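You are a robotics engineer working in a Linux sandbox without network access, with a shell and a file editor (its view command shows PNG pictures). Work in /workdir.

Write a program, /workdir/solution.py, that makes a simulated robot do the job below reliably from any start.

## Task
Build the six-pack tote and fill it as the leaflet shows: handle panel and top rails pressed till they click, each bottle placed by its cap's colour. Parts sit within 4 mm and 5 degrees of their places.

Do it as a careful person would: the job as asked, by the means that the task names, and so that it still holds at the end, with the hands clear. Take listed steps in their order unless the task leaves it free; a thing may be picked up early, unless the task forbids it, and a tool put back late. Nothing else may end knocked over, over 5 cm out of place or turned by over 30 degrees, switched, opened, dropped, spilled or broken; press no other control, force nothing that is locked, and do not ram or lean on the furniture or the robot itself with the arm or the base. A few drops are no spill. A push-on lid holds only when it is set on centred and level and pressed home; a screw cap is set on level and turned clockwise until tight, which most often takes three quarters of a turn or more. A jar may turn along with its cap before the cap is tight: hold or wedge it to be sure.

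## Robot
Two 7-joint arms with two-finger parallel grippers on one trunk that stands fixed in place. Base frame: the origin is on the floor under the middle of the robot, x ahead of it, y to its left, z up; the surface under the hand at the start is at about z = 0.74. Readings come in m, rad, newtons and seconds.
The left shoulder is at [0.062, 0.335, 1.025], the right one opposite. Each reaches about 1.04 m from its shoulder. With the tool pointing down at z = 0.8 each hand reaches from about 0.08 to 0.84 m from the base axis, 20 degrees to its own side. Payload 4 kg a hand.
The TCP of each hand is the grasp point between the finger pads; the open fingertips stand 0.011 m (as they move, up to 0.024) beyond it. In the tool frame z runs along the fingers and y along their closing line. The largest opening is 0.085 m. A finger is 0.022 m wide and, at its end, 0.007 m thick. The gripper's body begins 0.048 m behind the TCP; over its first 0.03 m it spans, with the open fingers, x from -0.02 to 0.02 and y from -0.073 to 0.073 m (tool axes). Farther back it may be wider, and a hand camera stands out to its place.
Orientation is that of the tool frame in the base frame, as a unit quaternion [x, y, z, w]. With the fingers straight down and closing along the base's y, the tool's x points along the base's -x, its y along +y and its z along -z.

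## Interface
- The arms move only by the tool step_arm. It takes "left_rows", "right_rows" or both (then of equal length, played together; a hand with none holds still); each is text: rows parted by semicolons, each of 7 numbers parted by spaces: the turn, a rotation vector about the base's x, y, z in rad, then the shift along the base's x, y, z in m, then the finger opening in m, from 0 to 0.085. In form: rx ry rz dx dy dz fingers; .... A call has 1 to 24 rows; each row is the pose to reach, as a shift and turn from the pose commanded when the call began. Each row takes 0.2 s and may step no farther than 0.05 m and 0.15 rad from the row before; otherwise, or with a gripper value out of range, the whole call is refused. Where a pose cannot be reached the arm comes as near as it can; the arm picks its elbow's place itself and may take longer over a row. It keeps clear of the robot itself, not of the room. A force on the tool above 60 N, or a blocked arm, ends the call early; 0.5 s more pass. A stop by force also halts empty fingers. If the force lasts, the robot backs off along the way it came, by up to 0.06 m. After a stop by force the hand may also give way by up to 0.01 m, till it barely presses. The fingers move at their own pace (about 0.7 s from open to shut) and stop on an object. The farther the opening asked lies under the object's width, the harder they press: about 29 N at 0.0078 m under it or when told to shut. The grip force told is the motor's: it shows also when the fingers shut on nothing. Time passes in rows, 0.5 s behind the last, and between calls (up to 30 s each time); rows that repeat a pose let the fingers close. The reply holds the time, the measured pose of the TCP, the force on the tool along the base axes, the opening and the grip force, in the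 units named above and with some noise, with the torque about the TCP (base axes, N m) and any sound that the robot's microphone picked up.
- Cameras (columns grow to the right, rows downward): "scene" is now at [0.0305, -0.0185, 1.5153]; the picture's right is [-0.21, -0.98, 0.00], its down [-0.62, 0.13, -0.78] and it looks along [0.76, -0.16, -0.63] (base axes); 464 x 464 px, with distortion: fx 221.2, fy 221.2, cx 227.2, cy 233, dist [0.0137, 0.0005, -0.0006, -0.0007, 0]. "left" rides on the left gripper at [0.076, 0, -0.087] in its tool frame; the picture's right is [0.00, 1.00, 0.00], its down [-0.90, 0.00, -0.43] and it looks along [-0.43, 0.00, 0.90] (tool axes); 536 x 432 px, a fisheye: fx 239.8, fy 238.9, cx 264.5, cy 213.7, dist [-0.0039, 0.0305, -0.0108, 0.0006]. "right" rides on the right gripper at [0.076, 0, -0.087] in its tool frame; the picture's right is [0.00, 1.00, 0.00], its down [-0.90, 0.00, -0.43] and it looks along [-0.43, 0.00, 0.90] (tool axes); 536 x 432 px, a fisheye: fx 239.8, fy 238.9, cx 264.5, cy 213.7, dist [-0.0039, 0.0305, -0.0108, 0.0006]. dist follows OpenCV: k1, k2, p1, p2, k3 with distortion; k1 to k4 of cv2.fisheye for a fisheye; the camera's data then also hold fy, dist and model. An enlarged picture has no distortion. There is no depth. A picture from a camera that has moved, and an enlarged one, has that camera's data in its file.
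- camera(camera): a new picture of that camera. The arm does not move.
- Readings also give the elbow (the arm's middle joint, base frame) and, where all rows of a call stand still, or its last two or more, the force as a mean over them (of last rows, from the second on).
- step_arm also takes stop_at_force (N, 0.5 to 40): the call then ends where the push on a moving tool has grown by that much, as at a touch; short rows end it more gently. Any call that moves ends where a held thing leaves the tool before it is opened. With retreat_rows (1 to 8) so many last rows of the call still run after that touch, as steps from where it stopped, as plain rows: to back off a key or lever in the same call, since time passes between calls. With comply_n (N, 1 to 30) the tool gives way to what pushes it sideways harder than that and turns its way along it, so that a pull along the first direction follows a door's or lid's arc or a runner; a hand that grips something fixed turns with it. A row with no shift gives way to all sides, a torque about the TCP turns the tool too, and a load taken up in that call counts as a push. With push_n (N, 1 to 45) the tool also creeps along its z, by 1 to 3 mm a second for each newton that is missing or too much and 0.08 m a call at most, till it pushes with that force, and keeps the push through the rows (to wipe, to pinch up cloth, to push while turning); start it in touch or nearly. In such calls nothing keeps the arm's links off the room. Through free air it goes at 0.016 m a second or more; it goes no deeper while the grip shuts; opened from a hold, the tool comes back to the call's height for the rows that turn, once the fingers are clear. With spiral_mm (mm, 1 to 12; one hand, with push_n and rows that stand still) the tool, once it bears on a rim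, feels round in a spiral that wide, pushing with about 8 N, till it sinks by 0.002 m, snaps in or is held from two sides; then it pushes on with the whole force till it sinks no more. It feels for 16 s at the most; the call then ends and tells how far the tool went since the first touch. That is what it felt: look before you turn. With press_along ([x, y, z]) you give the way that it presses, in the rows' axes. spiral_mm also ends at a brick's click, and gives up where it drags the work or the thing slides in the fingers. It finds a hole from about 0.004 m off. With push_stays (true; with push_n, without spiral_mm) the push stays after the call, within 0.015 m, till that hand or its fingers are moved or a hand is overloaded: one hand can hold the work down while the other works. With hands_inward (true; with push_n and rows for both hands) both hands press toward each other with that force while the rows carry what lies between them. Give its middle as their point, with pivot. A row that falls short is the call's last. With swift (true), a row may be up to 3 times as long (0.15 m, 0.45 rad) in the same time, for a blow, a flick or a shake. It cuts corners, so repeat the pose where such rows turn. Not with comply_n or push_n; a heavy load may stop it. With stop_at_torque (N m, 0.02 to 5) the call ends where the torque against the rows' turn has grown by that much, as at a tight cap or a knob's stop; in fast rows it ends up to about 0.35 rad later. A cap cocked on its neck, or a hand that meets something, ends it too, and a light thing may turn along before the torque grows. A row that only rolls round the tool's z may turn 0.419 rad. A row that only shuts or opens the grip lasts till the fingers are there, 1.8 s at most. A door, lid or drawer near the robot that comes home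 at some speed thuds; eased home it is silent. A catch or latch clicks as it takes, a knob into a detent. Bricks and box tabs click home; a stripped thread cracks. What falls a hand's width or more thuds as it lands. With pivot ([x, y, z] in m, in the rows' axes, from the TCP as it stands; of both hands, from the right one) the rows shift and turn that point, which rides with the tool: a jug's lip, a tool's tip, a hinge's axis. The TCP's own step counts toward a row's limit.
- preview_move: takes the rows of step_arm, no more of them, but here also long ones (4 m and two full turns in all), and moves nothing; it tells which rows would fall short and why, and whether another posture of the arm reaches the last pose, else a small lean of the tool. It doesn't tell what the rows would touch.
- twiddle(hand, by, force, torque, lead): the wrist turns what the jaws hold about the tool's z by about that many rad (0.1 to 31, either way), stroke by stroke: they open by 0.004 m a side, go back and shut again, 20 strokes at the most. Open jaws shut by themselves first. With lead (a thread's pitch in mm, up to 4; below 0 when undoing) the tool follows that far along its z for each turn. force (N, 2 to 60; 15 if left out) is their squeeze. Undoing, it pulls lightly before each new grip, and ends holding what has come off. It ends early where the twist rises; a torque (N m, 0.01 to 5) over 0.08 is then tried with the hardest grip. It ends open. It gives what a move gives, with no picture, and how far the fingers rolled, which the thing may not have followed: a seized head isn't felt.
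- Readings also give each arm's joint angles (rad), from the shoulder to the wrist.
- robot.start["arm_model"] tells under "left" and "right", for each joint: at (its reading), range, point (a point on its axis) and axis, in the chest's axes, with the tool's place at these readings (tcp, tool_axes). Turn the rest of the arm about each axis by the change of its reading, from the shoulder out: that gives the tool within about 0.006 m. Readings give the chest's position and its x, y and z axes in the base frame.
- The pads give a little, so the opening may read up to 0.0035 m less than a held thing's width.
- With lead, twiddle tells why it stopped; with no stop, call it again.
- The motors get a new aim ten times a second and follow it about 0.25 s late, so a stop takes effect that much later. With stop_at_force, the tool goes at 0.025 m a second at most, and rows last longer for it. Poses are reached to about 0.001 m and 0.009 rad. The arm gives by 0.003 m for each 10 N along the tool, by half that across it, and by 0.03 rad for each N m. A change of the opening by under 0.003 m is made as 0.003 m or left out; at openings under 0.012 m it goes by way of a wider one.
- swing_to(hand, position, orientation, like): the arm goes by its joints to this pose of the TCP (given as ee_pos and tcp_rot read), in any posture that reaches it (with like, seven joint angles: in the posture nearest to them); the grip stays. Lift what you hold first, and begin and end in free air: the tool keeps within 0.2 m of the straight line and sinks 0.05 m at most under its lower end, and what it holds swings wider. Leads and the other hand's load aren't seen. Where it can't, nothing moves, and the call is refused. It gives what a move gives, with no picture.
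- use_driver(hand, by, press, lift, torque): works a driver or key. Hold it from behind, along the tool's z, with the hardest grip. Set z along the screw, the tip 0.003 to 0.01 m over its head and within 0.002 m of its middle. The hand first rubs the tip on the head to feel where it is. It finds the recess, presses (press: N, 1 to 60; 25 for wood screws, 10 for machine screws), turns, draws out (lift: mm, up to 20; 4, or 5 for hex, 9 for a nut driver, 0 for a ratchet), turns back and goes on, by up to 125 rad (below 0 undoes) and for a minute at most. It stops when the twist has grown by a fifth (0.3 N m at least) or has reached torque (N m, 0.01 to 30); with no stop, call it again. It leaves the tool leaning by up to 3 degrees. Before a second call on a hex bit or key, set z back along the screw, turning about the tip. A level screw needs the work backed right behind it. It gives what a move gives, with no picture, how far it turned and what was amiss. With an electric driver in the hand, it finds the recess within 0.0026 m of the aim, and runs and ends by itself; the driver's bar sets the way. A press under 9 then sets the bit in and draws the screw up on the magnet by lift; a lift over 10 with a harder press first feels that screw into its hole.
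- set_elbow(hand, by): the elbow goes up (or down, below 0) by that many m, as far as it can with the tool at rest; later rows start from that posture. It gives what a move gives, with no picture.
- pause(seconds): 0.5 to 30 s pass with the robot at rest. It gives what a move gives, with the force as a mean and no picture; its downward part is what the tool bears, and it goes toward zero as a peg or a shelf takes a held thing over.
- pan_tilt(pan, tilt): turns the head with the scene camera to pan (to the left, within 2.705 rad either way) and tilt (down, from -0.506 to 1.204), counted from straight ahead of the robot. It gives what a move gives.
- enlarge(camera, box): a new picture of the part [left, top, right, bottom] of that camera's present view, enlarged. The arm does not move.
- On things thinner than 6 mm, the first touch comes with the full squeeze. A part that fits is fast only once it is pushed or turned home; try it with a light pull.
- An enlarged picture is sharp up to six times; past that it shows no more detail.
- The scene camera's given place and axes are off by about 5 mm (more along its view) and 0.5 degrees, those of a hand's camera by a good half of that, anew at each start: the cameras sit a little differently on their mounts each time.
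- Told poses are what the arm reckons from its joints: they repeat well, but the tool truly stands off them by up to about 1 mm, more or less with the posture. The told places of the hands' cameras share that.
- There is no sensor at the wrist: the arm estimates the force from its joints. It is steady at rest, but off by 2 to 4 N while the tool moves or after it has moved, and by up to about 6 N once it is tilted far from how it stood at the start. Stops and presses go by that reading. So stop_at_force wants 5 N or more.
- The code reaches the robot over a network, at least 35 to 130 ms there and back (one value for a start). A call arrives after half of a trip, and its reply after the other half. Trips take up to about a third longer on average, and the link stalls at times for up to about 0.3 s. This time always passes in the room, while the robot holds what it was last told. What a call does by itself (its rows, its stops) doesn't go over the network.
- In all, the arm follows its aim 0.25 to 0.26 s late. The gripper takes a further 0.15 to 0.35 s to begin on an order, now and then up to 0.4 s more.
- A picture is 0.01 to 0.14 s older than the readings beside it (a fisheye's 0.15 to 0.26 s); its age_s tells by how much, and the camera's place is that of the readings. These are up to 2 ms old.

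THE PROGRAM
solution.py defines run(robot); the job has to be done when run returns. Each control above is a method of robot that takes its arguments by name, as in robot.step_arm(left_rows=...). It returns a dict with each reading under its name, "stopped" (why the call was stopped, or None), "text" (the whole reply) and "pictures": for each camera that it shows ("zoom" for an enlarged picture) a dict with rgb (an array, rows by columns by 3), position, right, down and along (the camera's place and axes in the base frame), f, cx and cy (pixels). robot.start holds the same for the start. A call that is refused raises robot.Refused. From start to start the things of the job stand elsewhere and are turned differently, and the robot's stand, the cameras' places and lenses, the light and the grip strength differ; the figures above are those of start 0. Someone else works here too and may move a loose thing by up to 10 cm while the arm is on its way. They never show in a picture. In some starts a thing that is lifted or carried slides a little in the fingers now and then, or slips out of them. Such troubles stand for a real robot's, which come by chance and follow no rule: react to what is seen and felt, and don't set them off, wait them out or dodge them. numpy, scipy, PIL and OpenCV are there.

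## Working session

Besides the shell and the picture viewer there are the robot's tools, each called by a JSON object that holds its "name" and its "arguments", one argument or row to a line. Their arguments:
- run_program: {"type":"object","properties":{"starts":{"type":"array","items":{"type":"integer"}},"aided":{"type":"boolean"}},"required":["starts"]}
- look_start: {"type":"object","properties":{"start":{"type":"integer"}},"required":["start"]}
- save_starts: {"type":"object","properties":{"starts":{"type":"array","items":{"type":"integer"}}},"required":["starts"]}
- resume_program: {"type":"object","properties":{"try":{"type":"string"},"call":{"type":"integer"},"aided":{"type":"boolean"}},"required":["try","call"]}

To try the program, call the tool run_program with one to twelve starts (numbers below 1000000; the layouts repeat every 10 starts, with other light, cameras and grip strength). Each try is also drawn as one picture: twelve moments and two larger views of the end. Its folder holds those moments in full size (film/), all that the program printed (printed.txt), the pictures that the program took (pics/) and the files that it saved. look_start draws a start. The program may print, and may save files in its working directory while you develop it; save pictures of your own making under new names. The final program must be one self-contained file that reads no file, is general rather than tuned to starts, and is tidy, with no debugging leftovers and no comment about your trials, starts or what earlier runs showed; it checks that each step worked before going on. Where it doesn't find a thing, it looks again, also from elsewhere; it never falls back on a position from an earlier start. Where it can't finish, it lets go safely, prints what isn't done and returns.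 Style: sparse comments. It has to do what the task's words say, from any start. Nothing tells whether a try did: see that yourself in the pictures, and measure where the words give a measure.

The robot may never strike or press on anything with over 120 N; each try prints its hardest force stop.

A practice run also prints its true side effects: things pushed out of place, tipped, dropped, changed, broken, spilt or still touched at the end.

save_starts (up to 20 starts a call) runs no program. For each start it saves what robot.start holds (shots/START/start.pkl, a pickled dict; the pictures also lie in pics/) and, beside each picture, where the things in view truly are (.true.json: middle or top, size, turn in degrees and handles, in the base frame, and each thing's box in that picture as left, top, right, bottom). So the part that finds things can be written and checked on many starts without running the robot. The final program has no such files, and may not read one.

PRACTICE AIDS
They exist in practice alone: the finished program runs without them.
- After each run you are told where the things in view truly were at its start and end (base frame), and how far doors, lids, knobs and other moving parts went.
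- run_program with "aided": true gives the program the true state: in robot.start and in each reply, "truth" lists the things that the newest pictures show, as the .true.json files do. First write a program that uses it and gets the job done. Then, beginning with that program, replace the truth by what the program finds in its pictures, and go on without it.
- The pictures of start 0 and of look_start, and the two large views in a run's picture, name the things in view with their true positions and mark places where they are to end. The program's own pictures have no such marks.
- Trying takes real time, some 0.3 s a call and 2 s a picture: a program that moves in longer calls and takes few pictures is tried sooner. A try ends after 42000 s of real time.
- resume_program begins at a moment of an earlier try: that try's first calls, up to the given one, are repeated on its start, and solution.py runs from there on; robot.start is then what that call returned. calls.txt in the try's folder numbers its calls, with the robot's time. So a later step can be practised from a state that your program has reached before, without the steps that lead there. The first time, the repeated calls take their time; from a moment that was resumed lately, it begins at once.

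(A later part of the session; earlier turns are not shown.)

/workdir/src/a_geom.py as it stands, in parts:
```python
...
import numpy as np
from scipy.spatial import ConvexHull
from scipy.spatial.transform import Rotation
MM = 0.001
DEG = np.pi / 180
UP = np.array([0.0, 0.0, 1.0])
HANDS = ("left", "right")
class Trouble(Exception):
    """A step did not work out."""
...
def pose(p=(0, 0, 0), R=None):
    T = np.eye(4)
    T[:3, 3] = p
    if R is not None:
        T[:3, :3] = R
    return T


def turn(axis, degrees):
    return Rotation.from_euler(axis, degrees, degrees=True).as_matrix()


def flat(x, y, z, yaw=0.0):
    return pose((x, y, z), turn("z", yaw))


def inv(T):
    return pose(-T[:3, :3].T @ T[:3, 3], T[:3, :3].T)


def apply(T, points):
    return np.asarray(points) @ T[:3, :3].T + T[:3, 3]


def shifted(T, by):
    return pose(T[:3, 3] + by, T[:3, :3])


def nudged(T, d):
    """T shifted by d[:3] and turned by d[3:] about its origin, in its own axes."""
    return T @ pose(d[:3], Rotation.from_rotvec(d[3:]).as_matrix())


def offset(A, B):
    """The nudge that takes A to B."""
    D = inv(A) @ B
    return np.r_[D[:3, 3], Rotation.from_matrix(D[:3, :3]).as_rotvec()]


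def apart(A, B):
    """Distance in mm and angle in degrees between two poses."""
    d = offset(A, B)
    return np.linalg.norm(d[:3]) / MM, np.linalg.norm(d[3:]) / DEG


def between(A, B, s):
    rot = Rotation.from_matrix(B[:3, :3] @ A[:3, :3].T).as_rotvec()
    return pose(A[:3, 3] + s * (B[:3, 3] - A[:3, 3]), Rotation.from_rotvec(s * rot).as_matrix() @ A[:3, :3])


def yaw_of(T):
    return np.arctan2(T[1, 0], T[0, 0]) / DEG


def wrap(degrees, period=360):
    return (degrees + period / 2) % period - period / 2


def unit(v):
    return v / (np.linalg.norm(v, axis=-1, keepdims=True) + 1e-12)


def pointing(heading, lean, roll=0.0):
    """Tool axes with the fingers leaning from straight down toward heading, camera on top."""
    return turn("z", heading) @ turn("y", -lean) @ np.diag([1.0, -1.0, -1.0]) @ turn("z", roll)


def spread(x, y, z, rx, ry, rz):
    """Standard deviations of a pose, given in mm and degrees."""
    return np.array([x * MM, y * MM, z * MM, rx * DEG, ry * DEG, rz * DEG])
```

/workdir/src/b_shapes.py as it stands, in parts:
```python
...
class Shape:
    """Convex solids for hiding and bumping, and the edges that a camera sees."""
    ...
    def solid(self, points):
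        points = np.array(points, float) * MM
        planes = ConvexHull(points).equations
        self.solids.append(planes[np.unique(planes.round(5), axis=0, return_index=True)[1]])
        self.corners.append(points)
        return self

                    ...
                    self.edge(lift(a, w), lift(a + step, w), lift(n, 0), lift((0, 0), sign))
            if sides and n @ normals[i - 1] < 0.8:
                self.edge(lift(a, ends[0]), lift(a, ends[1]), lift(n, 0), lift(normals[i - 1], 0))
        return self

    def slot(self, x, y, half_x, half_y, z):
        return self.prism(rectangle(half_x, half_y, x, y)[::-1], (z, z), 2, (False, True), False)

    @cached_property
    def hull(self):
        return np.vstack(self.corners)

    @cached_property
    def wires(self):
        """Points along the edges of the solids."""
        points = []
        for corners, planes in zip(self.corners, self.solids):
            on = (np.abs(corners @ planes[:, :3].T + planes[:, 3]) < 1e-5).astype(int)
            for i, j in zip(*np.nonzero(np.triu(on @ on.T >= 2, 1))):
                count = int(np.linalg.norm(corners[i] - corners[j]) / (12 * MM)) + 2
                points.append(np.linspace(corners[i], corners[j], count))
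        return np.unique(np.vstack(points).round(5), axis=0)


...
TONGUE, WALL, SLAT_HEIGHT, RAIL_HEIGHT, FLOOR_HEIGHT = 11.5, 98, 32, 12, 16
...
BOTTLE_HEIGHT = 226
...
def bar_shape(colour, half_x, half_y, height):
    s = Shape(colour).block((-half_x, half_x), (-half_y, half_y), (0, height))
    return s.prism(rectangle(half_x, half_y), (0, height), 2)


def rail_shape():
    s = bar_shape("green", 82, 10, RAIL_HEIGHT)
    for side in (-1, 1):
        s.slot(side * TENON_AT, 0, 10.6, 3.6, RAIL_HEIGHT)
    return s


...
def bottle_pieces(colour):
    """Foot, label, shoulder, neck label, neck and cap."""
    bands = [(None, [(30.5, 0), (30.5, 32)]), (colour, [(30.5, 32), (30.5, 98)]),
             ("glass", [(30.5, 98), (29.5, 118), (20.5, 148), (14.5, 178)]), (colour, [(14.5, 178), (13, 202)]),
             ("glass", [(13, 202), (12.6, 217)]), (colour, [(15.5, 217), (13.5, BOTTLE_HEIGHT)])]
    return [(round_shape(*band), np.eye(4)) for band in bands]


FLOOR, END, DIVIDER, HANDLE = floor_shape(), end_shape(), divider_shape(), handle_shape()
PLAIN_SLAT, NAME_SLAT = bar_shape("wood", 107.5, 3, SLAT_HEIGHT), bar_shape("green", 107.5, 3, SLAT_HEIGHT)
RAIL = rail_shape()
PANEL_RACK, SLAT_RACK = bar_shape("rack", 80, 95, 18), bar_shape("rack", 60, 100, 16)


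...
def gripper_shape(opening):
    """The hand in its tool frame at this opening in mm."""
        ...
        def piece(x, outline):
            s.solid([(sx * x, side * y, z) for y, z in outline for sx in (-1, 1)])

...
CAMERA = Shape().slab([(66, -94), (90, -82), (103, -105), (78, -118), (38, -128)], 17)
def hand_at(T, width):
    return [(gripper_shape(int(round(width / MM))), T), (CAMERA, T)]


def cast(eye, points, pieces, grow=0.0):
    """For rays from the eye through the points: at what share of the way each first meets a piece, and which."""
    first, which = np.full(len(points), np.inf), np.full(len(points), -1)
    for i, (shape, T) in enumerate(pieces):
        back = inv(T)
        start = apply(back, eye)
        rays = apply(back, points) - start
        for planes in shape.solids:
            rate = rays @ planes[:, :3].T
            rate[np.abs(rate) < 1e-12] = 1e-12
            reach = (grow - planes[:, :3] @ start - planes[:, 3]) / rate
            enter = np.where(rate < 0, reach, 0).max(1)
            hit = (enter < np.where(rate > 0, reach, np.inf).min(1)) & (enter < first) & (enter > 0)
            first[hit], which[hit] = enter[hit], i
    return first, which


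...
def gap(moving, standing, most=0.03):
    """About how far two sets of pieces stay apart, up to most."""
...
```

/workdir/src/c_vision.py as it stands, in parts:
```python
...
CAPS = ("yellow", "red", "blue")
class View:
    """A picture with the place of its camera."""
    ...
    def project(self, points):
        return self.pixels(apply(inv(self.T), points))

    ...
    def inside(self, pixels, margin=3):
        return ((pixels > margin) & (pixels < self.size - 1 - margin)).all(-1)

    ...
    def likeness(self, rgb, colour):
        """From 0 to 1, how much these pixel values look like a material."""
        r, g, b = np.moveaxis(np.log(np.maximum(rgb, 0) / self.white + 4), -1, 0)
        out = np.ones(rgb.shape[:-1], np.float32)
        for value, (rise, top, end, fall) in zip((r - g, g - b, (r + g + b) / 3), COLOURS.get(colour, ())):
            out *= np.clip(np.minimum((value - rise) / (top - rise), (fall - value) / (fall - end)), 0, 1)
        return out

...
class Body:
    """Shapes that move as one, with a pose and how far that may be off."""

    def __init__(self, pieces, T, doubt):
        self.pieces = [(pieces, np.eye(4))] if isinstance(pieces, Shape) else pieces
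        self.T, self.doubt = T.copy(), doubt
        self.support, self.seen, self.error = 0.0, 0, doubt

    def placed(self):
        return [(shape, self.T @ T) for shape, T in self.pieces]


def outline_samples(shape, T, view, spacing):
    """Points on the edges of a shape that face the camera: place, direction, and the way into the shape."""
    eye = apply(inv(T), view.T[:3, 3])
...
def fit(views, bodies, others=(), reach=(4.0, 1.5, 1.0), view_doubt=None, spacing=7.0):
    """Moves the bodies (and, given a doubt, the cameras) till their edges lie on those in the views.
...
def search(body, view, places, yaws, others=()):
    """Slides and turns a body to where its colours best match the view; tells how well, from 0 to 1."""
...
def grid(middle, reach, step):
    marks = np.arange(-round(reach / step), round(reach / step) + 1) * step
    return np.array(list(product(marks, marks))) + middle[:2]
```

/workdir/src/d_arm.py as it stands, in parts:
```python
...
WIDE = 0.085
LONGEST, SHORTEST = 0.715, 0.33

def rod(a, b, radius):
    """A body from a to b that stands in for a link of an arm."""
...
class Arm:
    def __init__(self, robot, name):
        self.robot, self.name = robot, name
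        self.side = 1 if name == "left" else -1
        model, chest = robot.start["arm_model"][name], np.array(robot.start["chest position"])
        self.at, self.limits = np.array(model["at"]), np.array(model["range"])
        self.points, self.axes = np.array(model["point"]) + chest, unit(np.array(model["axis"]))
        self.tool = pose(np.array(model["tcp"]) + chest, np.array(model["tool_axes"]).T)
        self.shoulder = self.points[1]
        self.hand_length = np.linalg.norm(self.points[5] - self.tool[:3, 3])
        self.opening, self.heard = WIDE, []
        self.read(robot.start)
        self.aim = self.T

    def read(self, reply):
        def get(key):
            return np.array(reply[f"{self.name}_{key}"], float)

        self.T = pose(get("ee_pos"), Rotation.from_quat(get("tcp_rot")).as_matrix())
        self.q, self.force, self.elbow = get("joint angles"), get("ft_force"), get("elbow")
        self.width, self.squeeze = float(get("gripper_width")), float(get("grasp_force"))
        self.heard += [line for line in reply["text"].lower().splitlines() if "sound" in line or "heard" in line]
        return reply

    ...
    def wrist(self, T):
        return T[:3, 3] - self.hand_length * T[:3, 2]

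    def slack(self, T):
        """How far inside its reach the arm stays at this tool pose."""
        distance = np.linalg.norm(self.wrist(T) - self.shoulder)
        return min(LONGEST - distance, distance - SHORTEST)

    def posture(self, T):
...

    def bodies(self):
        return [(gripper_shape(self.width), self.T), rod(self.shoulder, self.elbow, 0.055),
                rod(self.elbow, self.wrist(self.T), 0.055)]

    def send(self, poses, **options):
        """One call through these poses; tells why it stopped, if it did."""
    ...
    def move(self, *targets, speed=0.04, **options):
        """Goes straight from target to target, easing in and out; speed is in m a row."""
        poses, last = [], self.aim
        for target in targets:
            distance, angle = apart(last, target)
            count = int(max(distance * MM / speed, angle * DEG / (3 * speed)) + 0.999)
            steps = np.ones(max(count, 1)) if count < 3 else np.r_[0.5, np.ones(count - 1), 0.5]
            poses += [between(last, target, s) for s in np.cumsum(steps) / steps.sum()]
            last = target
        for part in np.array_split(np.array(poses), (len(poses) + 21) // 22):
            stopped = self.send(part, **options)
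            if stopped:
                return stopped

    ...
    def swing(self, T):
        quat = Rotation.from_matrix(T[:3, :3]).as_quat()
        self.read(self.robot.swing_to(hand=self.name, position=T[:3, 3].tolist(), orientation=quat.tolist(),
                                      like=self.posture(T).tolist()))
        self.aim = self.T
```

View /tmp/m.png

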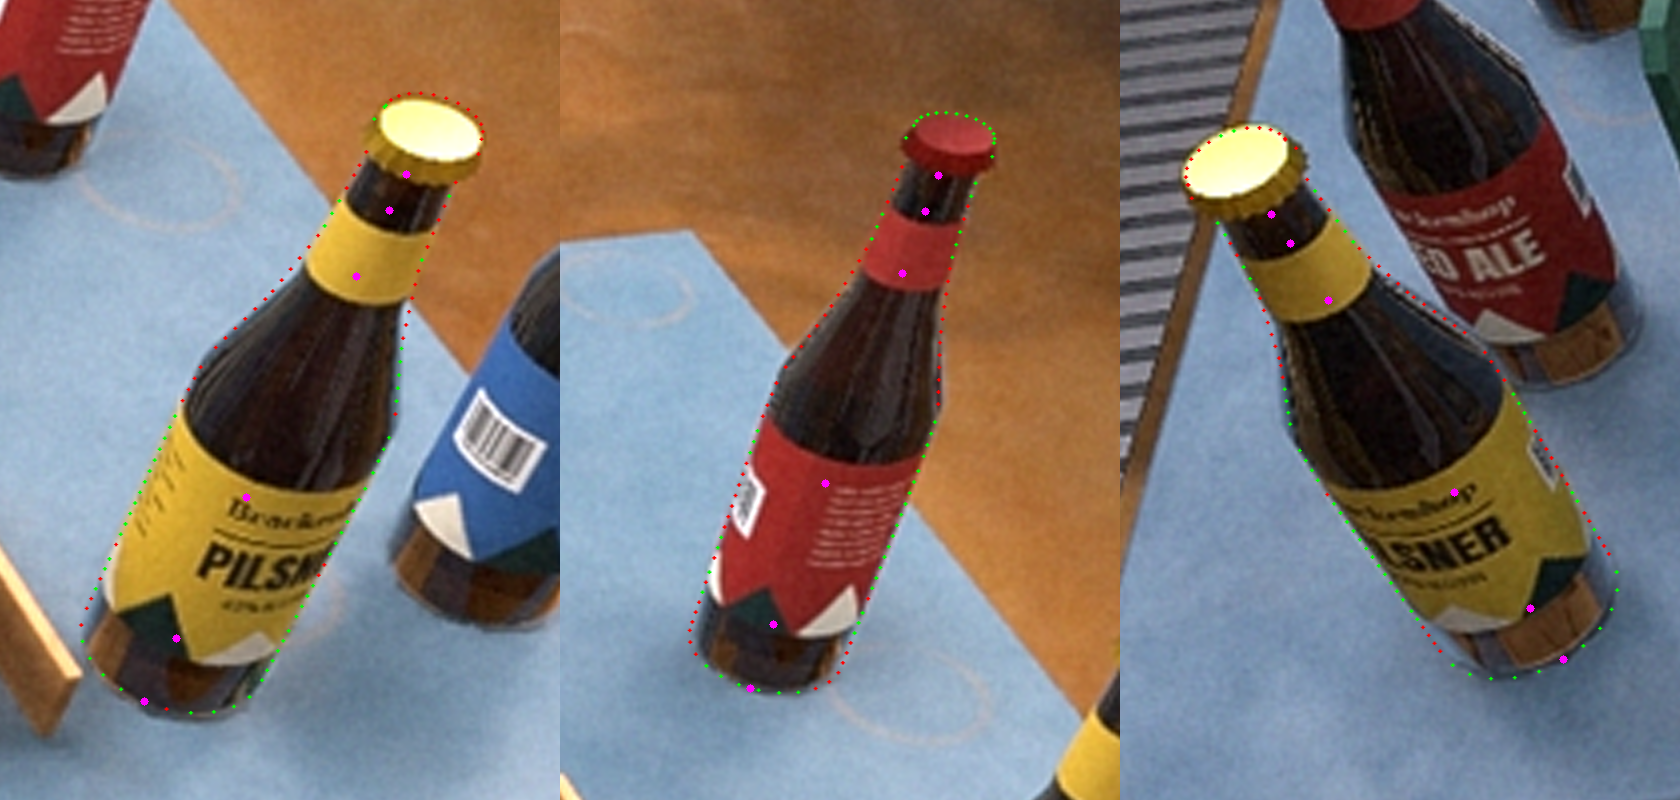

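```bash
cd /workdir; python3 - <<'E'
s=open('src/b_shapes.py').read()
old=s[s.index('    bands = [(None'):s.index('    return [(round_shape')]
s=s.replace(old,'''    bands = [(None, [(30.3, 0), (30.3, 28)]), (colour, [(30.3, 28), (30.3, 102)]),
             ("glass", [(30.3, 102), (28.7, 122), (22, 143), (15, 170)]), (colour, [(15, 170), (13.3, 194)]),
             ("glass", [(13.3, 194), (12.6, 217)]), (colour, [(15.5, 217), (13.5, BOTTLE_HEIGHT)])]
''')
s=s.replace('''RAIL = rail_shape()
''','''RAIL = rail_shape()
LEAFLET, LEAFLET_LEAN = bar_shape("paper", 210, 2, 297), 31
''')
s=s.replace('''        back = inv(T)
        start = apply(back, eye)
        rays = apply(back, points) - start
        for planes in shape.solids:
''','''        back = inv(T)
        start = apply(back, eye)
        rays = apply(back, points) - start
        middle, radius = shape.ball
        if not (np.linalg.norm(np.cross(unit(rays), middle - start), axis=1) < radius + grow).any():
            continue
        for planes in shape.solids:
''')
s=s.replace('''    @cached_property
    def wires(self):''','''    @cached_property
    def ball(self):
        middle = (self.hull.min(0) + self.hull.max(0)) / 2
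        return middle, np.linalg.norm(self.hull - middle, axis=1).max()

    def holds(self, points):
        return np.any([(points @ planes[:, :3].T + planes[:, 3] < 0).all(1) for planes in self.solids], 0)

    @cached_property
    def wires(self):''')
open('src/b_shapes.py','w').write(s)

s=open('src/c_vision.py').read()
s=s.replace('''        self.T, self.doubt = T.copy(), doubt
        self.support, self.seen, self.error = 0.0, 0, doubt

    def placed(self):
        return [(shape, self.T @ T) for shape, T in self.pieces]
''','''        self.T, self.doubt = T.copy(), doubt
        self.support, self.seen, self.error = 0.0, 0, doubt

    def placed(self, T=None):
        return [(shape, (self.T if T is None else T) @ t) for shape, t in self.pieces]

    def corners(self):
        return np.vstack([apply(T, shape.hull) for shape, T in self.placed()])
''')
s=s.replace('def __init__(self, pieces, T, doubt):','def __init__(self, pieces, T, doubt=None):')
open('src/c_vision.py','w').write(s)

s=open('src/d_arm.py').read()
s=s.replace('''    def bodies(self):
        return [(gripper_shape(self.width), self.T), rod(self.shoulder, self.elbow, 0.055),
                rod(self.elbow, self.wrist(self.T), 0.055)]
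''','''    def pieces(self):
        return hand_at(self.T, self.width) + [rod(self.shoulder, self.elbow, 0.055), rod(self.elbow, self.wrist(self.T), 0.055)]

    def bearing(self, point):
        out = point - self.shoulder
        return np.arctan2(out[1], out[0]) / DEG

    def twist(self, T):
        """How far the hand is turned from heading straight away from the shoulder."""
        return wrap(np.arctan2(T[0, 1], -T[1, 1]) / DEG - self.bearing(self.wrist(T)))

    def way(self, A, B, shares):
        """Poses on the line from A to B, turning the way round that the wrist allows."""
        a, b = (self.bearing(self.wrist(T)) + self.twist(T) for T in (A, B))
        A, B = pose(A[:3, 3], turn("z", -a) @ A[:3, :3]), pose(B[:3, 3], turn("z", -b) @ B[:3, :3])
        steps = [(between(A, B, s), a + s * (b - a)) for s in shares]
        return [pose(T[:3, 3], turn("z", heading) @ T[:3, :3]) for T, heading in steps]

    def length(self, A, B):
        """The length of a move, with three radians counted as a metre."""
        steps = self.way(A, B, np.linspace(0, 1, 5))
        return max(apart(A, B)[0] * MM, sum(apart(a, b)[1] for a, b in zip(steps, steps[1:])) * DEG / 3)
''')
s=s.replace('''            distance, angle = apart(last, target)
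            count = int(max(distance * MM / speed, angle * DEG / (3 * speed)) + 0.999)
''','''            count = int(self.length(last, target) / speed + 0.999)
''')
s=s.replace('''            poses += [between(last, target, s) for s in np.cumsum(steps) / steps.sum()]
''','''            poses += self.way(last, target, np.cumsum(steps) / steps.sum())
''')
s=s.replace('''        return min(LONGEST - distance, distance - SHORTEST)
''','''        return min(LONGEST - distance, distance - SHORTEST, (160 - abs(self.twist(T))) * 3 * MM)
''')
s=s.replace('LONGEST, SHORTEST = 0.715, 0.33','LONGEST, SHORTEST = 0.725, 0.33')
s=s.replace('''        self.opening, self.heard = WIDE, []
''','''        self.opening, self.heard = WIDE, []
        self.load = self.hold = None
        self.rest = pose((0.4, 0.6 * self.side, 1.15), pointing(35 * self.side, 20))
''')
s=s.replace('''        self.heard += [''','''        if self.load:
            self.load.T = self.T @ self.hold
        self.heard += [''')
open('src/d_arm.py','w').write(s)
E
cat > src/e_eyes.py <<'E'
# ---------------------------------------------------------------- cameras

class Eyes:
    def __init__(self, robot, arms):
        self.robot, self.arms = robot, arms
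        self.lens = {name: View(picture, name) for name, picture in robot.start["pictures"].items()}
        self.riding = {name: inv(arm.T) @ self.lens[name].told for name, arm in arms.items()}
        self.mount = {name: np.zeros(6) for name in self.lens}
        self.white = {name: np.ones(3) for name in self.lens}

    def place(self, camera):
        told = self.arms[camera].T @ self.riding[camera] if camera in self.arms else self.lens[camera].told
        return nudged(told, self.mount[camera])

    def look(self, camera, points=None, margin=0.01):
        """A new picture, enlarged round the points if there are any."""
        lens, box = self.lens[camera], None
        if points is not None:
            local = apply(inv(self.place(camera)), points)
            pixels = lens.pixels(local)
            pixels = pixels[lens.inside(pixels, -20)]
            if len(pixels) > 1:
                rim = margin * lens.f[0] / np.median(np.linalg.norm(local, axis=1))
                size = np.clip(((np.ptp(pixels, axis=0) + 2 * rim) / lens.size).max(), 1 / 6, 1) * lens.size
                corner = np.clip((pixels.min(0) + pixels.max(0) - size) / 2, 0, lens.size - size)
                if camera == "scene" or size[0] < 0.62 * lens.size[0]:
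                    box = [int(x) for x in (*corner, *(corner + size))]
        if box:
            picture = self.robot.enlarge(camera=camera, box=box)["pictures"]["zoom"]
        else:
            picture = self.robot.camera(camera=camera)["pictures"][camera]
            self.lens[camera] = View(picture, camera)
        blockers = [piece for name, arm in self.arms.items() for piece in arm.pieces()
                    if name != camera or piece[0] is not CAMERA]
        return View(picture, camera, self.mount[camera], self.white[camera], blockers)

    def balance(self, view, points):
        """Evens out a camera's brightness and colour cast by the table top under these points."""
        pixels = view.project(points)
        rgb = view.colours(pixels[view.inside(pixels)])
        rgb = rgb[(rgb[:, 2] > 1.05 * rgb[:, 0]) & (rgb[:, 2] > 40)]
        if len(rgb) > 30:
            gain = np.median(rgb, 0) / (96, 118, 127)
            view.white = self.white[view.camera] = gain.mean() * np.clip(gain / gain.mean(), 0.85, 1.15)

    def calibrate(self, sightings, T):
        """Finds how the cameras sit, and the pose of a body near T, from fits of it in single views."""
        cameras = sorted({view.camera for view, _ in sightings})
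        doubt = np.concatenate([spread(30, 30, 2, 0.05, 0.05, 5)] + [
            spread(5, 5, 9, 0.6, 0.6, 0.6) if c == "scene" else spread(2, 2, 5, 0.3, 0.3, 0.3) for c in cameras])

        def misses(x):
            nudges = (x * doubt).reshape(-1, 6)
            return np.concatenate([x] + [
                offset(nudged(T, nudges[0]), nudged(view.told, nudges[1 + cameras.index(view.camera)]) @ inv(view.T) @ body.T)
                / np.hypot(body.error, spread(0.4, 0.4, 0.4, 0.1, 0.1, 0.1)) for view, body in sightings])

        nudges = (least_squares(misses, np.zeros(len(doubt)), loss="soft_l1", f_scale=2).x * doubt).reshape(-1, 6)
        self.mount.update(zip(cameras, nudges[1:]))
        return nudged(T, nudges[0])


E
sed -i 's/^from scipy.spatial import ConvexHull/from scipy.optimize import least_squares\nfrom scipy.spatial import ConvexHull/' src/a_geom.py
cat > src/f_plan.py <<'E'
# ---------------------------------------------------------------- the things of the job, grasps and routes

class Kind:
    """A sort of part: its thickness, the top edge by which it is taken, and how far above its seat it first meets the tote."""

    def __init__(self, name, pieces, thickness, top, half_edge, entry):
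        self.name, self.pieces = name, pieces
        self.thickness, self.top, self.half_edge, self.entry = (x * MM for x in (thickness, top, half_edge, entry))


END_PANEL = Kind("end panel", END, 12, WALL, 84, TONGUE)
CROSS_DIVIDER = Kind("divider", DIVIDER, 6, 70, 60, TONGUE)
HANDLE_PANEL = Kind("handle panel", HANDLE, 8, 205, 48, WALL)
PLAIN = Kind("plain slat", PLAIN_SLAT, 6, SLAT_HEIGHT, 48, WALL)
NAMED = Kind("name slat", NAME_SLAT, 6, SLAT_HEIGHT, 48, WALL)
TOP_RAIL = Kind("top rail", RAIL, 20, RAIL_HEIGHT, 48, 9)
BOTTLES = {c: Kind(c + "-capped bottle", bottle_pieces(c), 26, BOTTLE_HEIGHT, 0, WALL) for c in CAPS}
PAD = np.array(list(product(np.linspace(-9, 9, 5), [0], np.linspace(-12, 22, 9)))) * MM


class Thing(Body):
    """Something on the table; base is the thing that it stands in, and seat its place in the tote."""

    def __init__(self, name, pieces, T, kind=None, base=None):
        super().__init__(pieces, T)
        self.name, self.kind, self.base, self.seat = name, kind, base, None

    @property
    def round(self):
        return self.kind in BOTTLES.values()


def part(kind, T, base=None):
    return Thing(kind.name, kind.pieces, T, kind, base)


def together(things, doubt=None):
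    """One body made of several, in the frame of the first."""
    back = inv(things[0].T)
    return Body([(shape, back @ T) for thing in things for shape, T in thing.placed()], things[0].T, doubt)


def put(things, T):
    """Moves things as one till the first is at T."""
    change = T @ inv(things[0].T)
    for thing in things:
        thing.T = change @ thing.T


def pieces_of(things):
    return [piece for thing in things for piece in thing.placed()]


def grasps(thing):
    """Tool poses on a thing, in its frame, each with a mark for how well it holds."""
    kind = thing.kind
    if thing.round:
        return [(pose((0, 0, z * MM), pointing(heading, lean)), 1 - abs(lean - 45) / 60 - (z - 194) / 60)
                for heading, (lean, z) in product(range(0, 360, 15), ((60, 196), (50, 194), (40, 192), (25, 214), (10, 216)))]
    found = []
    for heading, lean, along, above in product((0, 180), (0, 7, 14, 21, 30, 40, 50), np.linspace(-1, 1, 13) * kind.half_edge,
                                               np.array([-10, -2, 5, 9, 13, 16]) * MM):
        T = pose((along, 0, kind.top + above), pointing(heading, lean))
        hold = thing.pieces[0][0].holds(apply(T, PAD)).mean()
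        if hold > 0.13:
            found.append((T, 2 * min(hold, 0.55) - 6 * abs(along) - lean / 250))
    return found


def openings(thing):
    """How wide the fingers stand to take a thing, to hold it and to let it go."""
    return thing.kind.thickness + np.array((24, 0, 14) if thing.round else (12, 0, 6)) * MM


def room_at(T, widths, obstacles, most):
    return min(gap(hand_at(T, width), obstacles, most) for width in widths)


def backed(T, distance):
    return shifted(T, -distance * T[:3, 2])


class Plan:
    """Which arm takes a thing, by which grasp, and to which pose."""

    def __init__(self, mark, arm, thing, grasp, goal):
        self.mark, self.arm, self.thing, self.grasp, self.goal = mark, arm, thing, grasp, goal


def choose(arms, thing, goals, rise, around, around_goal=None):
    """The best plan to bring a thing to one of the goals, arriving from rise above it; None if there is none."""
    wide, shut, loose = openings(thing)
    around_goal = around if around_goal is None else around_goal
    options = []
    for arm, (grasp, mark) in product(arms, grasps(thing)):
        T = thing.T @ grasp
        slack = min(arm.slack(T), arm.slack(shifted(T, 0.02 * UP)))
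        for goal in goals if slack > 0 else ():
            G = goal @ grasp
            least = min(slack, arm.slack(G), arm.slack(shifted(G, rise * UP)))
            if least > 0:
                twist = (abs(arm.twist(T)) + abs(arm.twist(G))) / 300
                options.append(Plan(mark + 15 * min(least, 0.04) - twist + 0.5 * (arm.side * (T[1, 3] + 0.16) > 0),
                                    arm, thing, grasp, goal))
    best, plenty, at_start = None, 8 * MM, {}
    for plan in sorted(options, key=lambda p: -p.mark)[:1500]:
        if best and plan.mark < best.mark:
            break
        T, G = thing.T @ plan.grasp, plan.goal @ plan.grasp
        if id(plan.grasp) not in at_start:
            fits = gap(hand_at(T, wide), thing.placed(), plenty) > 3 * MM
            at_start[id(plan.grasp)] = room_at(T, (wide, shut), around, plenty) if fits else 0
        first = at_start[id(plan.grasp)]
        if first > 1.5 * MM:
            second = room_at(G, (loose, shut), around_goal, plenty)
            plan.room = (first, second)
            plan.mark -= sum(2.5 * (1 - room / plenty) ** 2 for room in plan.room)
            if second > 1.5 * MM and (not best or plan.mark > best.mark):
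                best = plan
    return best


def route(arm, goal, obstacles, plenty=0.02):
    """Poses by which an arm gets to a goal with room for its hand and its load; None if there is no way."""
    def room(T):
        load = arm.load.placed(T @ arm.hold) if arm.load else []
        return gap(hand_at(T, max(arm.opening, arm.width)) + load, obstacles, plenty)

    def spare(stops, floor):
        least = plenty
        legs = [arm.way(A, B, np.linspace(0, 1, int(arm.length(A, B) / 0.02) + 2)[1:]) for A, B in zip(stops, stops[1:])]
        poses = [T for leg in legs for T in leg]
        if min(arm.slack(T) for T in poses) < reach:
            return -1
        for i in np.random.default_rng(0).permutation(len(poses)):
            T = poses[i]
            allowed = min(tight + 0.1 * np.linalg.norm((T - end)[:2, 3]) for tight, end in ends)
            least = min(least, room(T) + max(plenty - allowed, 0))
            if least <= floor:
                break
        return least

    def over(T, height, pull):
        T = pose((*T[:2, 3], max(height, T[2, 3])), T[:3, :3])
        for _ in range(15):
            if arm.slack(T) > 0.005:
                break
            T = shifted(T, 0.01 * pull)
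        return T

    start, reach = arm.aim, min(-2 * MM, arm.slack(arm.aim) - 2 * MM)
    ends = [(room(T), T) for T in (start, goal)]
    low = min(start[2, 3], goal[2, 3])
    ways = [[goal]]
    for height, pull in product(low + np.arange(0, 0.45, 0.04), (0, -30 * arm.side, 30 * arm.side)):
        A, B = (over(T, height, turn("z", pull) @ (-1, 0, 0)) for T in (start, goal))
        middle = arm.way(A, B, [0.5])[0]
        ways += [[A, B, goal], [A, over(shifted(middle, (-0.08, 0, 0)), height, -np.eye(3)[0]), B, goal]][:1 + (pull == 0)]
    best, most = None, 0.002
    for stops in ways:
        stops = [B for A, B in zip([start] + stops, stops) if B is goal or apart(A, B)[0] > 1]
        least = spare([start] + stops, most)
        if least > most:
            best, most = stops, least
            if least > 0.85 * plenty:
                break
    return best


E
cat > src/g_bench.py <<'E'
# ---------------------------------------------------------------- knowing where things are

ON_TABLE = spread(5, 5, 0.5, 0.1, 0.1, 3)
IN_RACK = spread(3, 0.7, 0.4, 0.6, 0.2, 0.4)
CAMERA_DOUBT = spread(0.6, 0.6, 0.8, 0.12, 0.12, 0.12)


class Bench:
    def __init__(self, robot):
        self.robot = robot
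        self.arms = {name: Arm(robot, name) for name in HANDS}
        self.eyes = Eyes(robot, self.arms)
        self.things, self.height = [], 0.74

    def family(self, thing):
        root = thing.base or thing
        return [root] + [t for t in self.things if t.base is root]

    def around(self, *but):
        """The table and everything on it or held over it, but for these things."""
        return pieces_of(t for t in self.things if t not in but) + [(self.table, flat(0, 0, self.height))]

    def other(self, arm):
        return next(a for a in self.arms.values() if a is not arm)

    def on_table(self, points, margin):
        return np.array([cv2.pointPolygonTest(self.rim, (float(p[0]), float(p[1])), True) > margin for p in points])

    def travel(self, arm, goal, speed=0.04):
        other = self.other(arm)
        stops = route(arm, goal, self.around(arm.load) + other.pieces())
        if not stops and apart(other.aim, other.rest)[0] > 5:
            self.travel(other, other.rest)
            stops = route(arm, goal, self.around(arm.load) + other.pieces())
        if not stops:
            raise Trouble(f"the {arm.name} arm has no free way")
        stopped = arm.move(*stops, speed=speed)
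        distance, angle = apart(arm.T, goal)
        if stopped or distance > 4 or angle > 2:
            arm.aim = arm.T
            raise Trouble(f"the {arm.name} arm did not arrive: {stopped}")

    def park(self, arm):
        if apart(arm.aim, arm.rest)[0] > 5:
            self.travel(arm, arm.rest)

    def find_table(self):
        view = self.eyes.look("scene")
        places = grid(np.array([0.8, 0]), 0.96, 0.012)
        points = np.c_[places, np.full(len(places), self.height)][np.abs(places[:, 0] - 0.8) < 0.5]
        self.eyes.balance(view, points)
        pixels = view.project(points)
        blue = (view.likeness(view.colours(pixels), "table") > 0.5) & view.inside(pixels)
        mask = cv2.morphologyEx(blue.reshape(-1, 161).astype(np.uint8), cv2.MORPH_OPEN, np.ones((3, 3)))
        count, labels, stats, _ = cv2.connectedComponentsWithStats(cv2.dilate(mask, np.ones((5, 5))))
        if count < 2:
            raise Trouble("the table is not in view")
        top = points[(labels * mask).ravel() == 1 + stats[1:, cv2.CC_STAT_AREA].argmax()]
        self.rim = cv2.boxPoints(cv2.minAreaRect(top[:, :2].astype(np.float32)))
        self.table = Shape().solid([(*corner / MM, z) for corner in self.rim for z in (-40, 0)])
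        self.top = points[self.on_table(points, 0.01)]

    def overview(self):
        corners = apply(flat(0, 0, self.height), self.table.hull)
        return self.eyes.look("scene", np.vstack([corners, corners + 0.15 * UP]))

    def seek(self, things, view, places, others):
        """Searches a view for things that move as one; tells how well they match."""
        body = together(things)
        period = 1 if things[0].round else 360 if len(things) > 1 or things[0].name == "leaflet" else 180
        yaws = yaw_of(body.T) + np.arange(-period / 2, period / 2, 6) + (period == 1) / 2
        match = search(body, view, places, yaws, others)
        put(things, body.T)
        return match

    def measure(self, things, views, doubt=ON_TABLE, reach=(6, 2, 1.2)):
        """Fits things that move as one; tells what share of their edges is found."""
        body = together(things, doubt * (1, 1, 1, 1, 1, 0.001) if things[0].round else doubt)
        fit(views, [body], self.around(*things), reach, CAMERA_DOUBT if len(views) > 1 else None)
        if body.support > 0.4:
            put(things, body.T)
        return body.support * (body.seen > 15)

    def locate(self, thing):
        """Finds a thing afresh with the scene camera, near where it last was."""
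        things = self.family(thing)
        corners = together(things).corners()
        view = self.eyes.look("scene", corners, 0.04)
        if self.measure(things, [view], reach=(12, 4, 1.5)) > (0.5 if thing.round else 0.6):
            return True
        places, before = grid(things[0].T[:3, 3], 0.132, 0.012), things[0].T
        match = self.seek(things, self.eyes.look("scene", corners, 0.14), places[self.on_table(places, 0)], self.around(*things)[:-1])
        if match > 0.3 and self.measure(things, [self.eyes.look("scene", together(things).corners(), 0.02)]) > 0.45:
            return True
        put(things, before)
        return False

    def survey(self):
        for arm in self.arms.values():
            arm.send([shifted(arm.aim, s * ((0.42, 0.3 * arm.side, 1.15) - arm.aim[:3, 3])) for s in np.linspace(0, 1, 15)[1:]])
            arm.swing(arm.rest)
        self.find_table()
        x, y, z = self.top.mean(0) - self.eyes.place("scene")[:3, 3]
        self.robot.pan_tilt(pan=np.arctan2(y, x), tilt=np.arctan2(-z, np.hypot(x, y)))
        self.find_table()

        def rack(name, shape, kinds, pitch, foot):
            base = Thing(name, shape, level)
            return [base] + [part(kind, level @ flat(0, (i - (len(kinds) - 1) / 2) * pitch, foot, 0), base)
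                             for i, kind in enumerate(kinds)]

        level = flat(*self.top.mean(0))
        self.floor = Thing("floor", FLOOR, shifted(level, FLOOR_HEIGHT * MM * UP))
        self.leaflet = Thing("leaflet", [(LEAFLET, pose(R=turn("y", LEAFLET_LEAN) @ turn("z", 90)))], level)
        groups = [[self.floor], [self.leaflet],
                  rack("panel rack", PANEL_RACK, [CROSS_DIVIDER] * 2 + [END_PANEL] * 2 + [HANDLE_PANEL], 0.038, 0.018),
                  rack("slat rack", SLAT_RACK, [PLAIN] * 2 + [NAMED] * 2 + [PLAIN] * 2, 0.034, 0.006)]
        groups += [[part(kind, level)] for kind in 2 * list(BOTTLES.values()) + 2 * [TOP_RAIL]]
        view = self.overview()
        taken = self.top[view.likeness(view.colours(view.project(self.top)), "table") < 0.5, :2]
        for things in groups:
            match = self.seek(things, view, taken, pieces_of(self.things))
            note("found", things[0].name, round(match, 2), things[0].T)
            if match < 0.3:
                raise Trouble(f"a {things[0].name} is not to be seen")
            self.things += things
        self.floor.T = self.floor.T @ flat(0, 0, 0, wrap(yaw_of(self.floor.T), 180) - yaw_of(self.floor.T))
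        self.calibrate()
        for things in groups:
            if not self.locate(things[0]):
                note("unsure", things[0].name)

    def calibrate(self):
        """Looks at the floor from several sides to learn how the cameras sit on their mounts."""
        sightings = []

        def sight(view):
            self.eyes.balance(view, self.top)
            body = Body(FLOOR, self.floor.T, spread(10, 10, 8, 1, 1, 2))
            fit([view], [body], self.around(self.floor), (20, 6, 2, 1.2))
            note("sight", view.camera, body.support, body.seen, body.T)
            if body.support > 0.6 and body.seen > 40:
                sightings.append((view, body))

        sight(self.eyes.look("scene", self.floor.corners(), 0.03))
        seen_from = self.eyes.place("scene")
        for arm in self.arms.values():
            for heading, lean, height in ((0, 50, 0.13), (-95 * arm.side, 25, 0.17), (-20 * arm.side, 10, 0.17)):
                T = backed(pose(self.floor.T[:3, 3], pointing(heading, lean)), height)
                while arm.slack(T) < 0.02:
                    T = shifted(T, -0.01 * unit((arm.wrist(T) - arm.shoulder) * (1, 1, 0)))
                while gap(hand_at(T, WIDE), self.around(), 0.04) < 0.035:
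                    T = shifted(T, (-0.005, 0, 0.01))
                self.travel(arm, T)
                sight(self.eyes.look(arm.name))
            self.park(arm)
        if any(sum(view.camera == name for view, _ in sightings) < 2 for name in HANDS):
            raise Trouble("the hand cameras do not find the floor")
        T = self.eyes.calibrate(sightings, self.floor.T)
        self.height = T[2, 3] - FLOOR_HEIGHT * MM
        change = self.eyes.place("scene") @ inv(seen_from)
        for thing in self.things:
            if not thing.base:
                to = change @ thing.T
                put(self.family(thing), flat(*to[:2, 3], self.height, yaw_of(to)))
        self.rim = apply(change, np.c_[self.rim, np.full(4, self.height)])[:, :2].astype(np.float32)
        self.floor.T = flat(*T[:3, 3], yaw_of(T))
        note("calibrated", self.floor.T, *[np.r_[m[:3] / MM, m[3:] / DEG] for m in self.eyes.mount.values()])

    def read_leaflet(self):
        """The cap colours of the plan from above, far row first, each row from the left."""
        for _ in range(3):
            spots = apply(self.leaflet.placed()[0][1], [(x * MM, 0, z * MM) for z in (61.6, 30.2) for x in (-97.5, -125.7, -154)])
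            view = self.eyes.look("scene", spots, 0.04)
            maps = np.dstack([cv2.GaussianBlur(view.likeness(view.image, c), (0, 0), 2) for c in CAPS])
            shifts = grid(np.zeros(2), 30, 2)
            marks = view.colours(view.project(spots) + shifts[:, None], maps)
            marks = marks[marks.max(2).sum(1).argmax()]
            colours = [CAPS[i] for i in marks.argmax(1)]
            note("leaflet", colours, marks.max(1))
            if marks.max(1).min() > 0.3 and sorted(colours) == sorted(2 * CAPS):
                return colours
            self.locate(self.leaflet)
        raise Trouble("the leaflet cannot be read")


E
cat > dev/head.py <<'E'
# ---- dev only
import pickle as _pk, time as _time, traceback as _tb
np.set_printoptions(precision=2, suppress=True, linewidth=220)
class Recorder:
    def __init__(self, robot):
        self._r, self.start, self.Refused, self.log, self.t = robot, robot.start, robot.Refused, [], 0
    def __getattr__(self, name):
        def call(**kw):
            r = getattr(self._r, name)(**kw)
            self.t = r.get('t', self.t)
            slim = dict(r); slim['pictures'] = {k: {a: b for a, b in p.items() if a != 'rgb'} for k, p in (r.get('pictures') or {}).items()}
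            self.log.append((name, kw, slim))
            if r.get('stopped'): note('STOP', name, r['stopped'][:110])
            extra = [l for l in r['text'].splitlines() if name not in ('camera', 'enlarge') and not l.startswith(('t:', 'left_', 'right_', 'chest', 'head pan', 'stopped'))]
            if extra: note('TEXT', ' / '.join(extra)[:300])
            return r
        return call
    def save(self):
        _pk.dump(dict(start=self.start, log=self.log), open('log.pkl', 'wb'))
_rec = [None]
def _fmt(x):
    if isinstance(x, np.ndarray) and x.shape == (4, 4):
        return '[%.1f %.1f %.1f|%.2f %.2f %.2f]' % (*(x[:3, 3] / MM), *Rotation.from_matrix(x[:3, :3]).as_euler('xyz', degrees=True))
    if isinstance(x, (float, np.floating)): return '%.2f' % x
    return str(x)
def note(*a):
    r = _rec[0]
    print('%4d %4.0f' % ((len(r.log), r.t) if r else (0, 0)), *map(_fmt, a), flush=True)
def run(robot):
    rec = _rec[0] = Recorder(robot)
    try: main(rec)
    except Exception: print(_tb.format_exc())
    finally: rec.save()
E
cat > dev/ex6.py <<'E'
def main(robot):
    b = Bench(robot); b.survey(); b.read_leaflet()
    for t in b.things: note(t.name, t.T)
    _pk.dump(dict(things=[(t.name, t.T, b.things.index(t.base) if t.base else None) for t in b.things], rim=b.rim, height=b.height), open('world.pkl', 'wb'))
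    R = b.arms['right']
    def drag(thing, goal, top, lean, side):
        G = pose((0, 0, top), pointing(side, lean)); G = shifted(G, -apply(pose(R=G[:3, :3]), (-0.011, 0, 0.011)))
        b.travel(R, shifted(thing.T @ G, .06 * UP)); v = b.eyes.look('right'); note('m', b.measure([thing], [v]), thing.T)
        R.move(shifted(thing.T @ G, .006 * UP)); f = R.force
        note(R.move(shifted(R.aim, -.012 * UP), speed=.001, stop_at_force=6), (R.T - thing.T @ G)[:3, 3] / MM, R.force - f)
        R.move(shifted(R.aim, -.0015 * UP)); note((R.T - thing.T @ G)[:3, 3] / MM, R.force - f)
        T = goal @ inv(thing.T) @ R.aim; note(R.move(T, speed=.008), (R.T - goal @ G)[:3, 3] / MM, R.force - f)
        R.move(shifted(R.aim, .06 * UP)); thing.T = goal; v = b.eyes.look('right')
        note('goal', goal); note('got', b.measure([thing], [v], spread(20, 20, .5, .1, .1, 10), (25, 8, 3, 1.2)), thing.T)
    front, far = sorted([t for t in b.things if t.kind is TOP_RAIL], key=lambda t: t.T[0, 3])
    d = b.floor.T[0, 3] - .084 - front.corners()[:, 0].max() - .005
    drag(b.floor, flat(b.floor.T[0, 3] - d, b.floor.T[1, 3], b.floor.T[2, 3], 0), 0, 25, 0)
    side = 90 if abs(wrap(yaw_of(far.T) + 90)) < 90 else -90
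    drag(far, shifted(far.T, (-.05, 0, 0)) @ flat(0, 0, 0, -25), .012, 42, side)
    b.park(R)
E
cat > dev/build.sh <<'E'
#!/bin/sh
cd /workdir; cat src/[a-y]_*.py dev/head.py "$@" > solution.py; python3 -m pyflakes solution.py 2>/dev/null; python3 -c "import ast;ast.parse(open('solution.py').read())"
E
chmod +x dev/build.sh; dev/build.sh dev/ex6.py; python3 -c "exec(open('/workdir/solution.py').read())"
```

```text
(no output)
```

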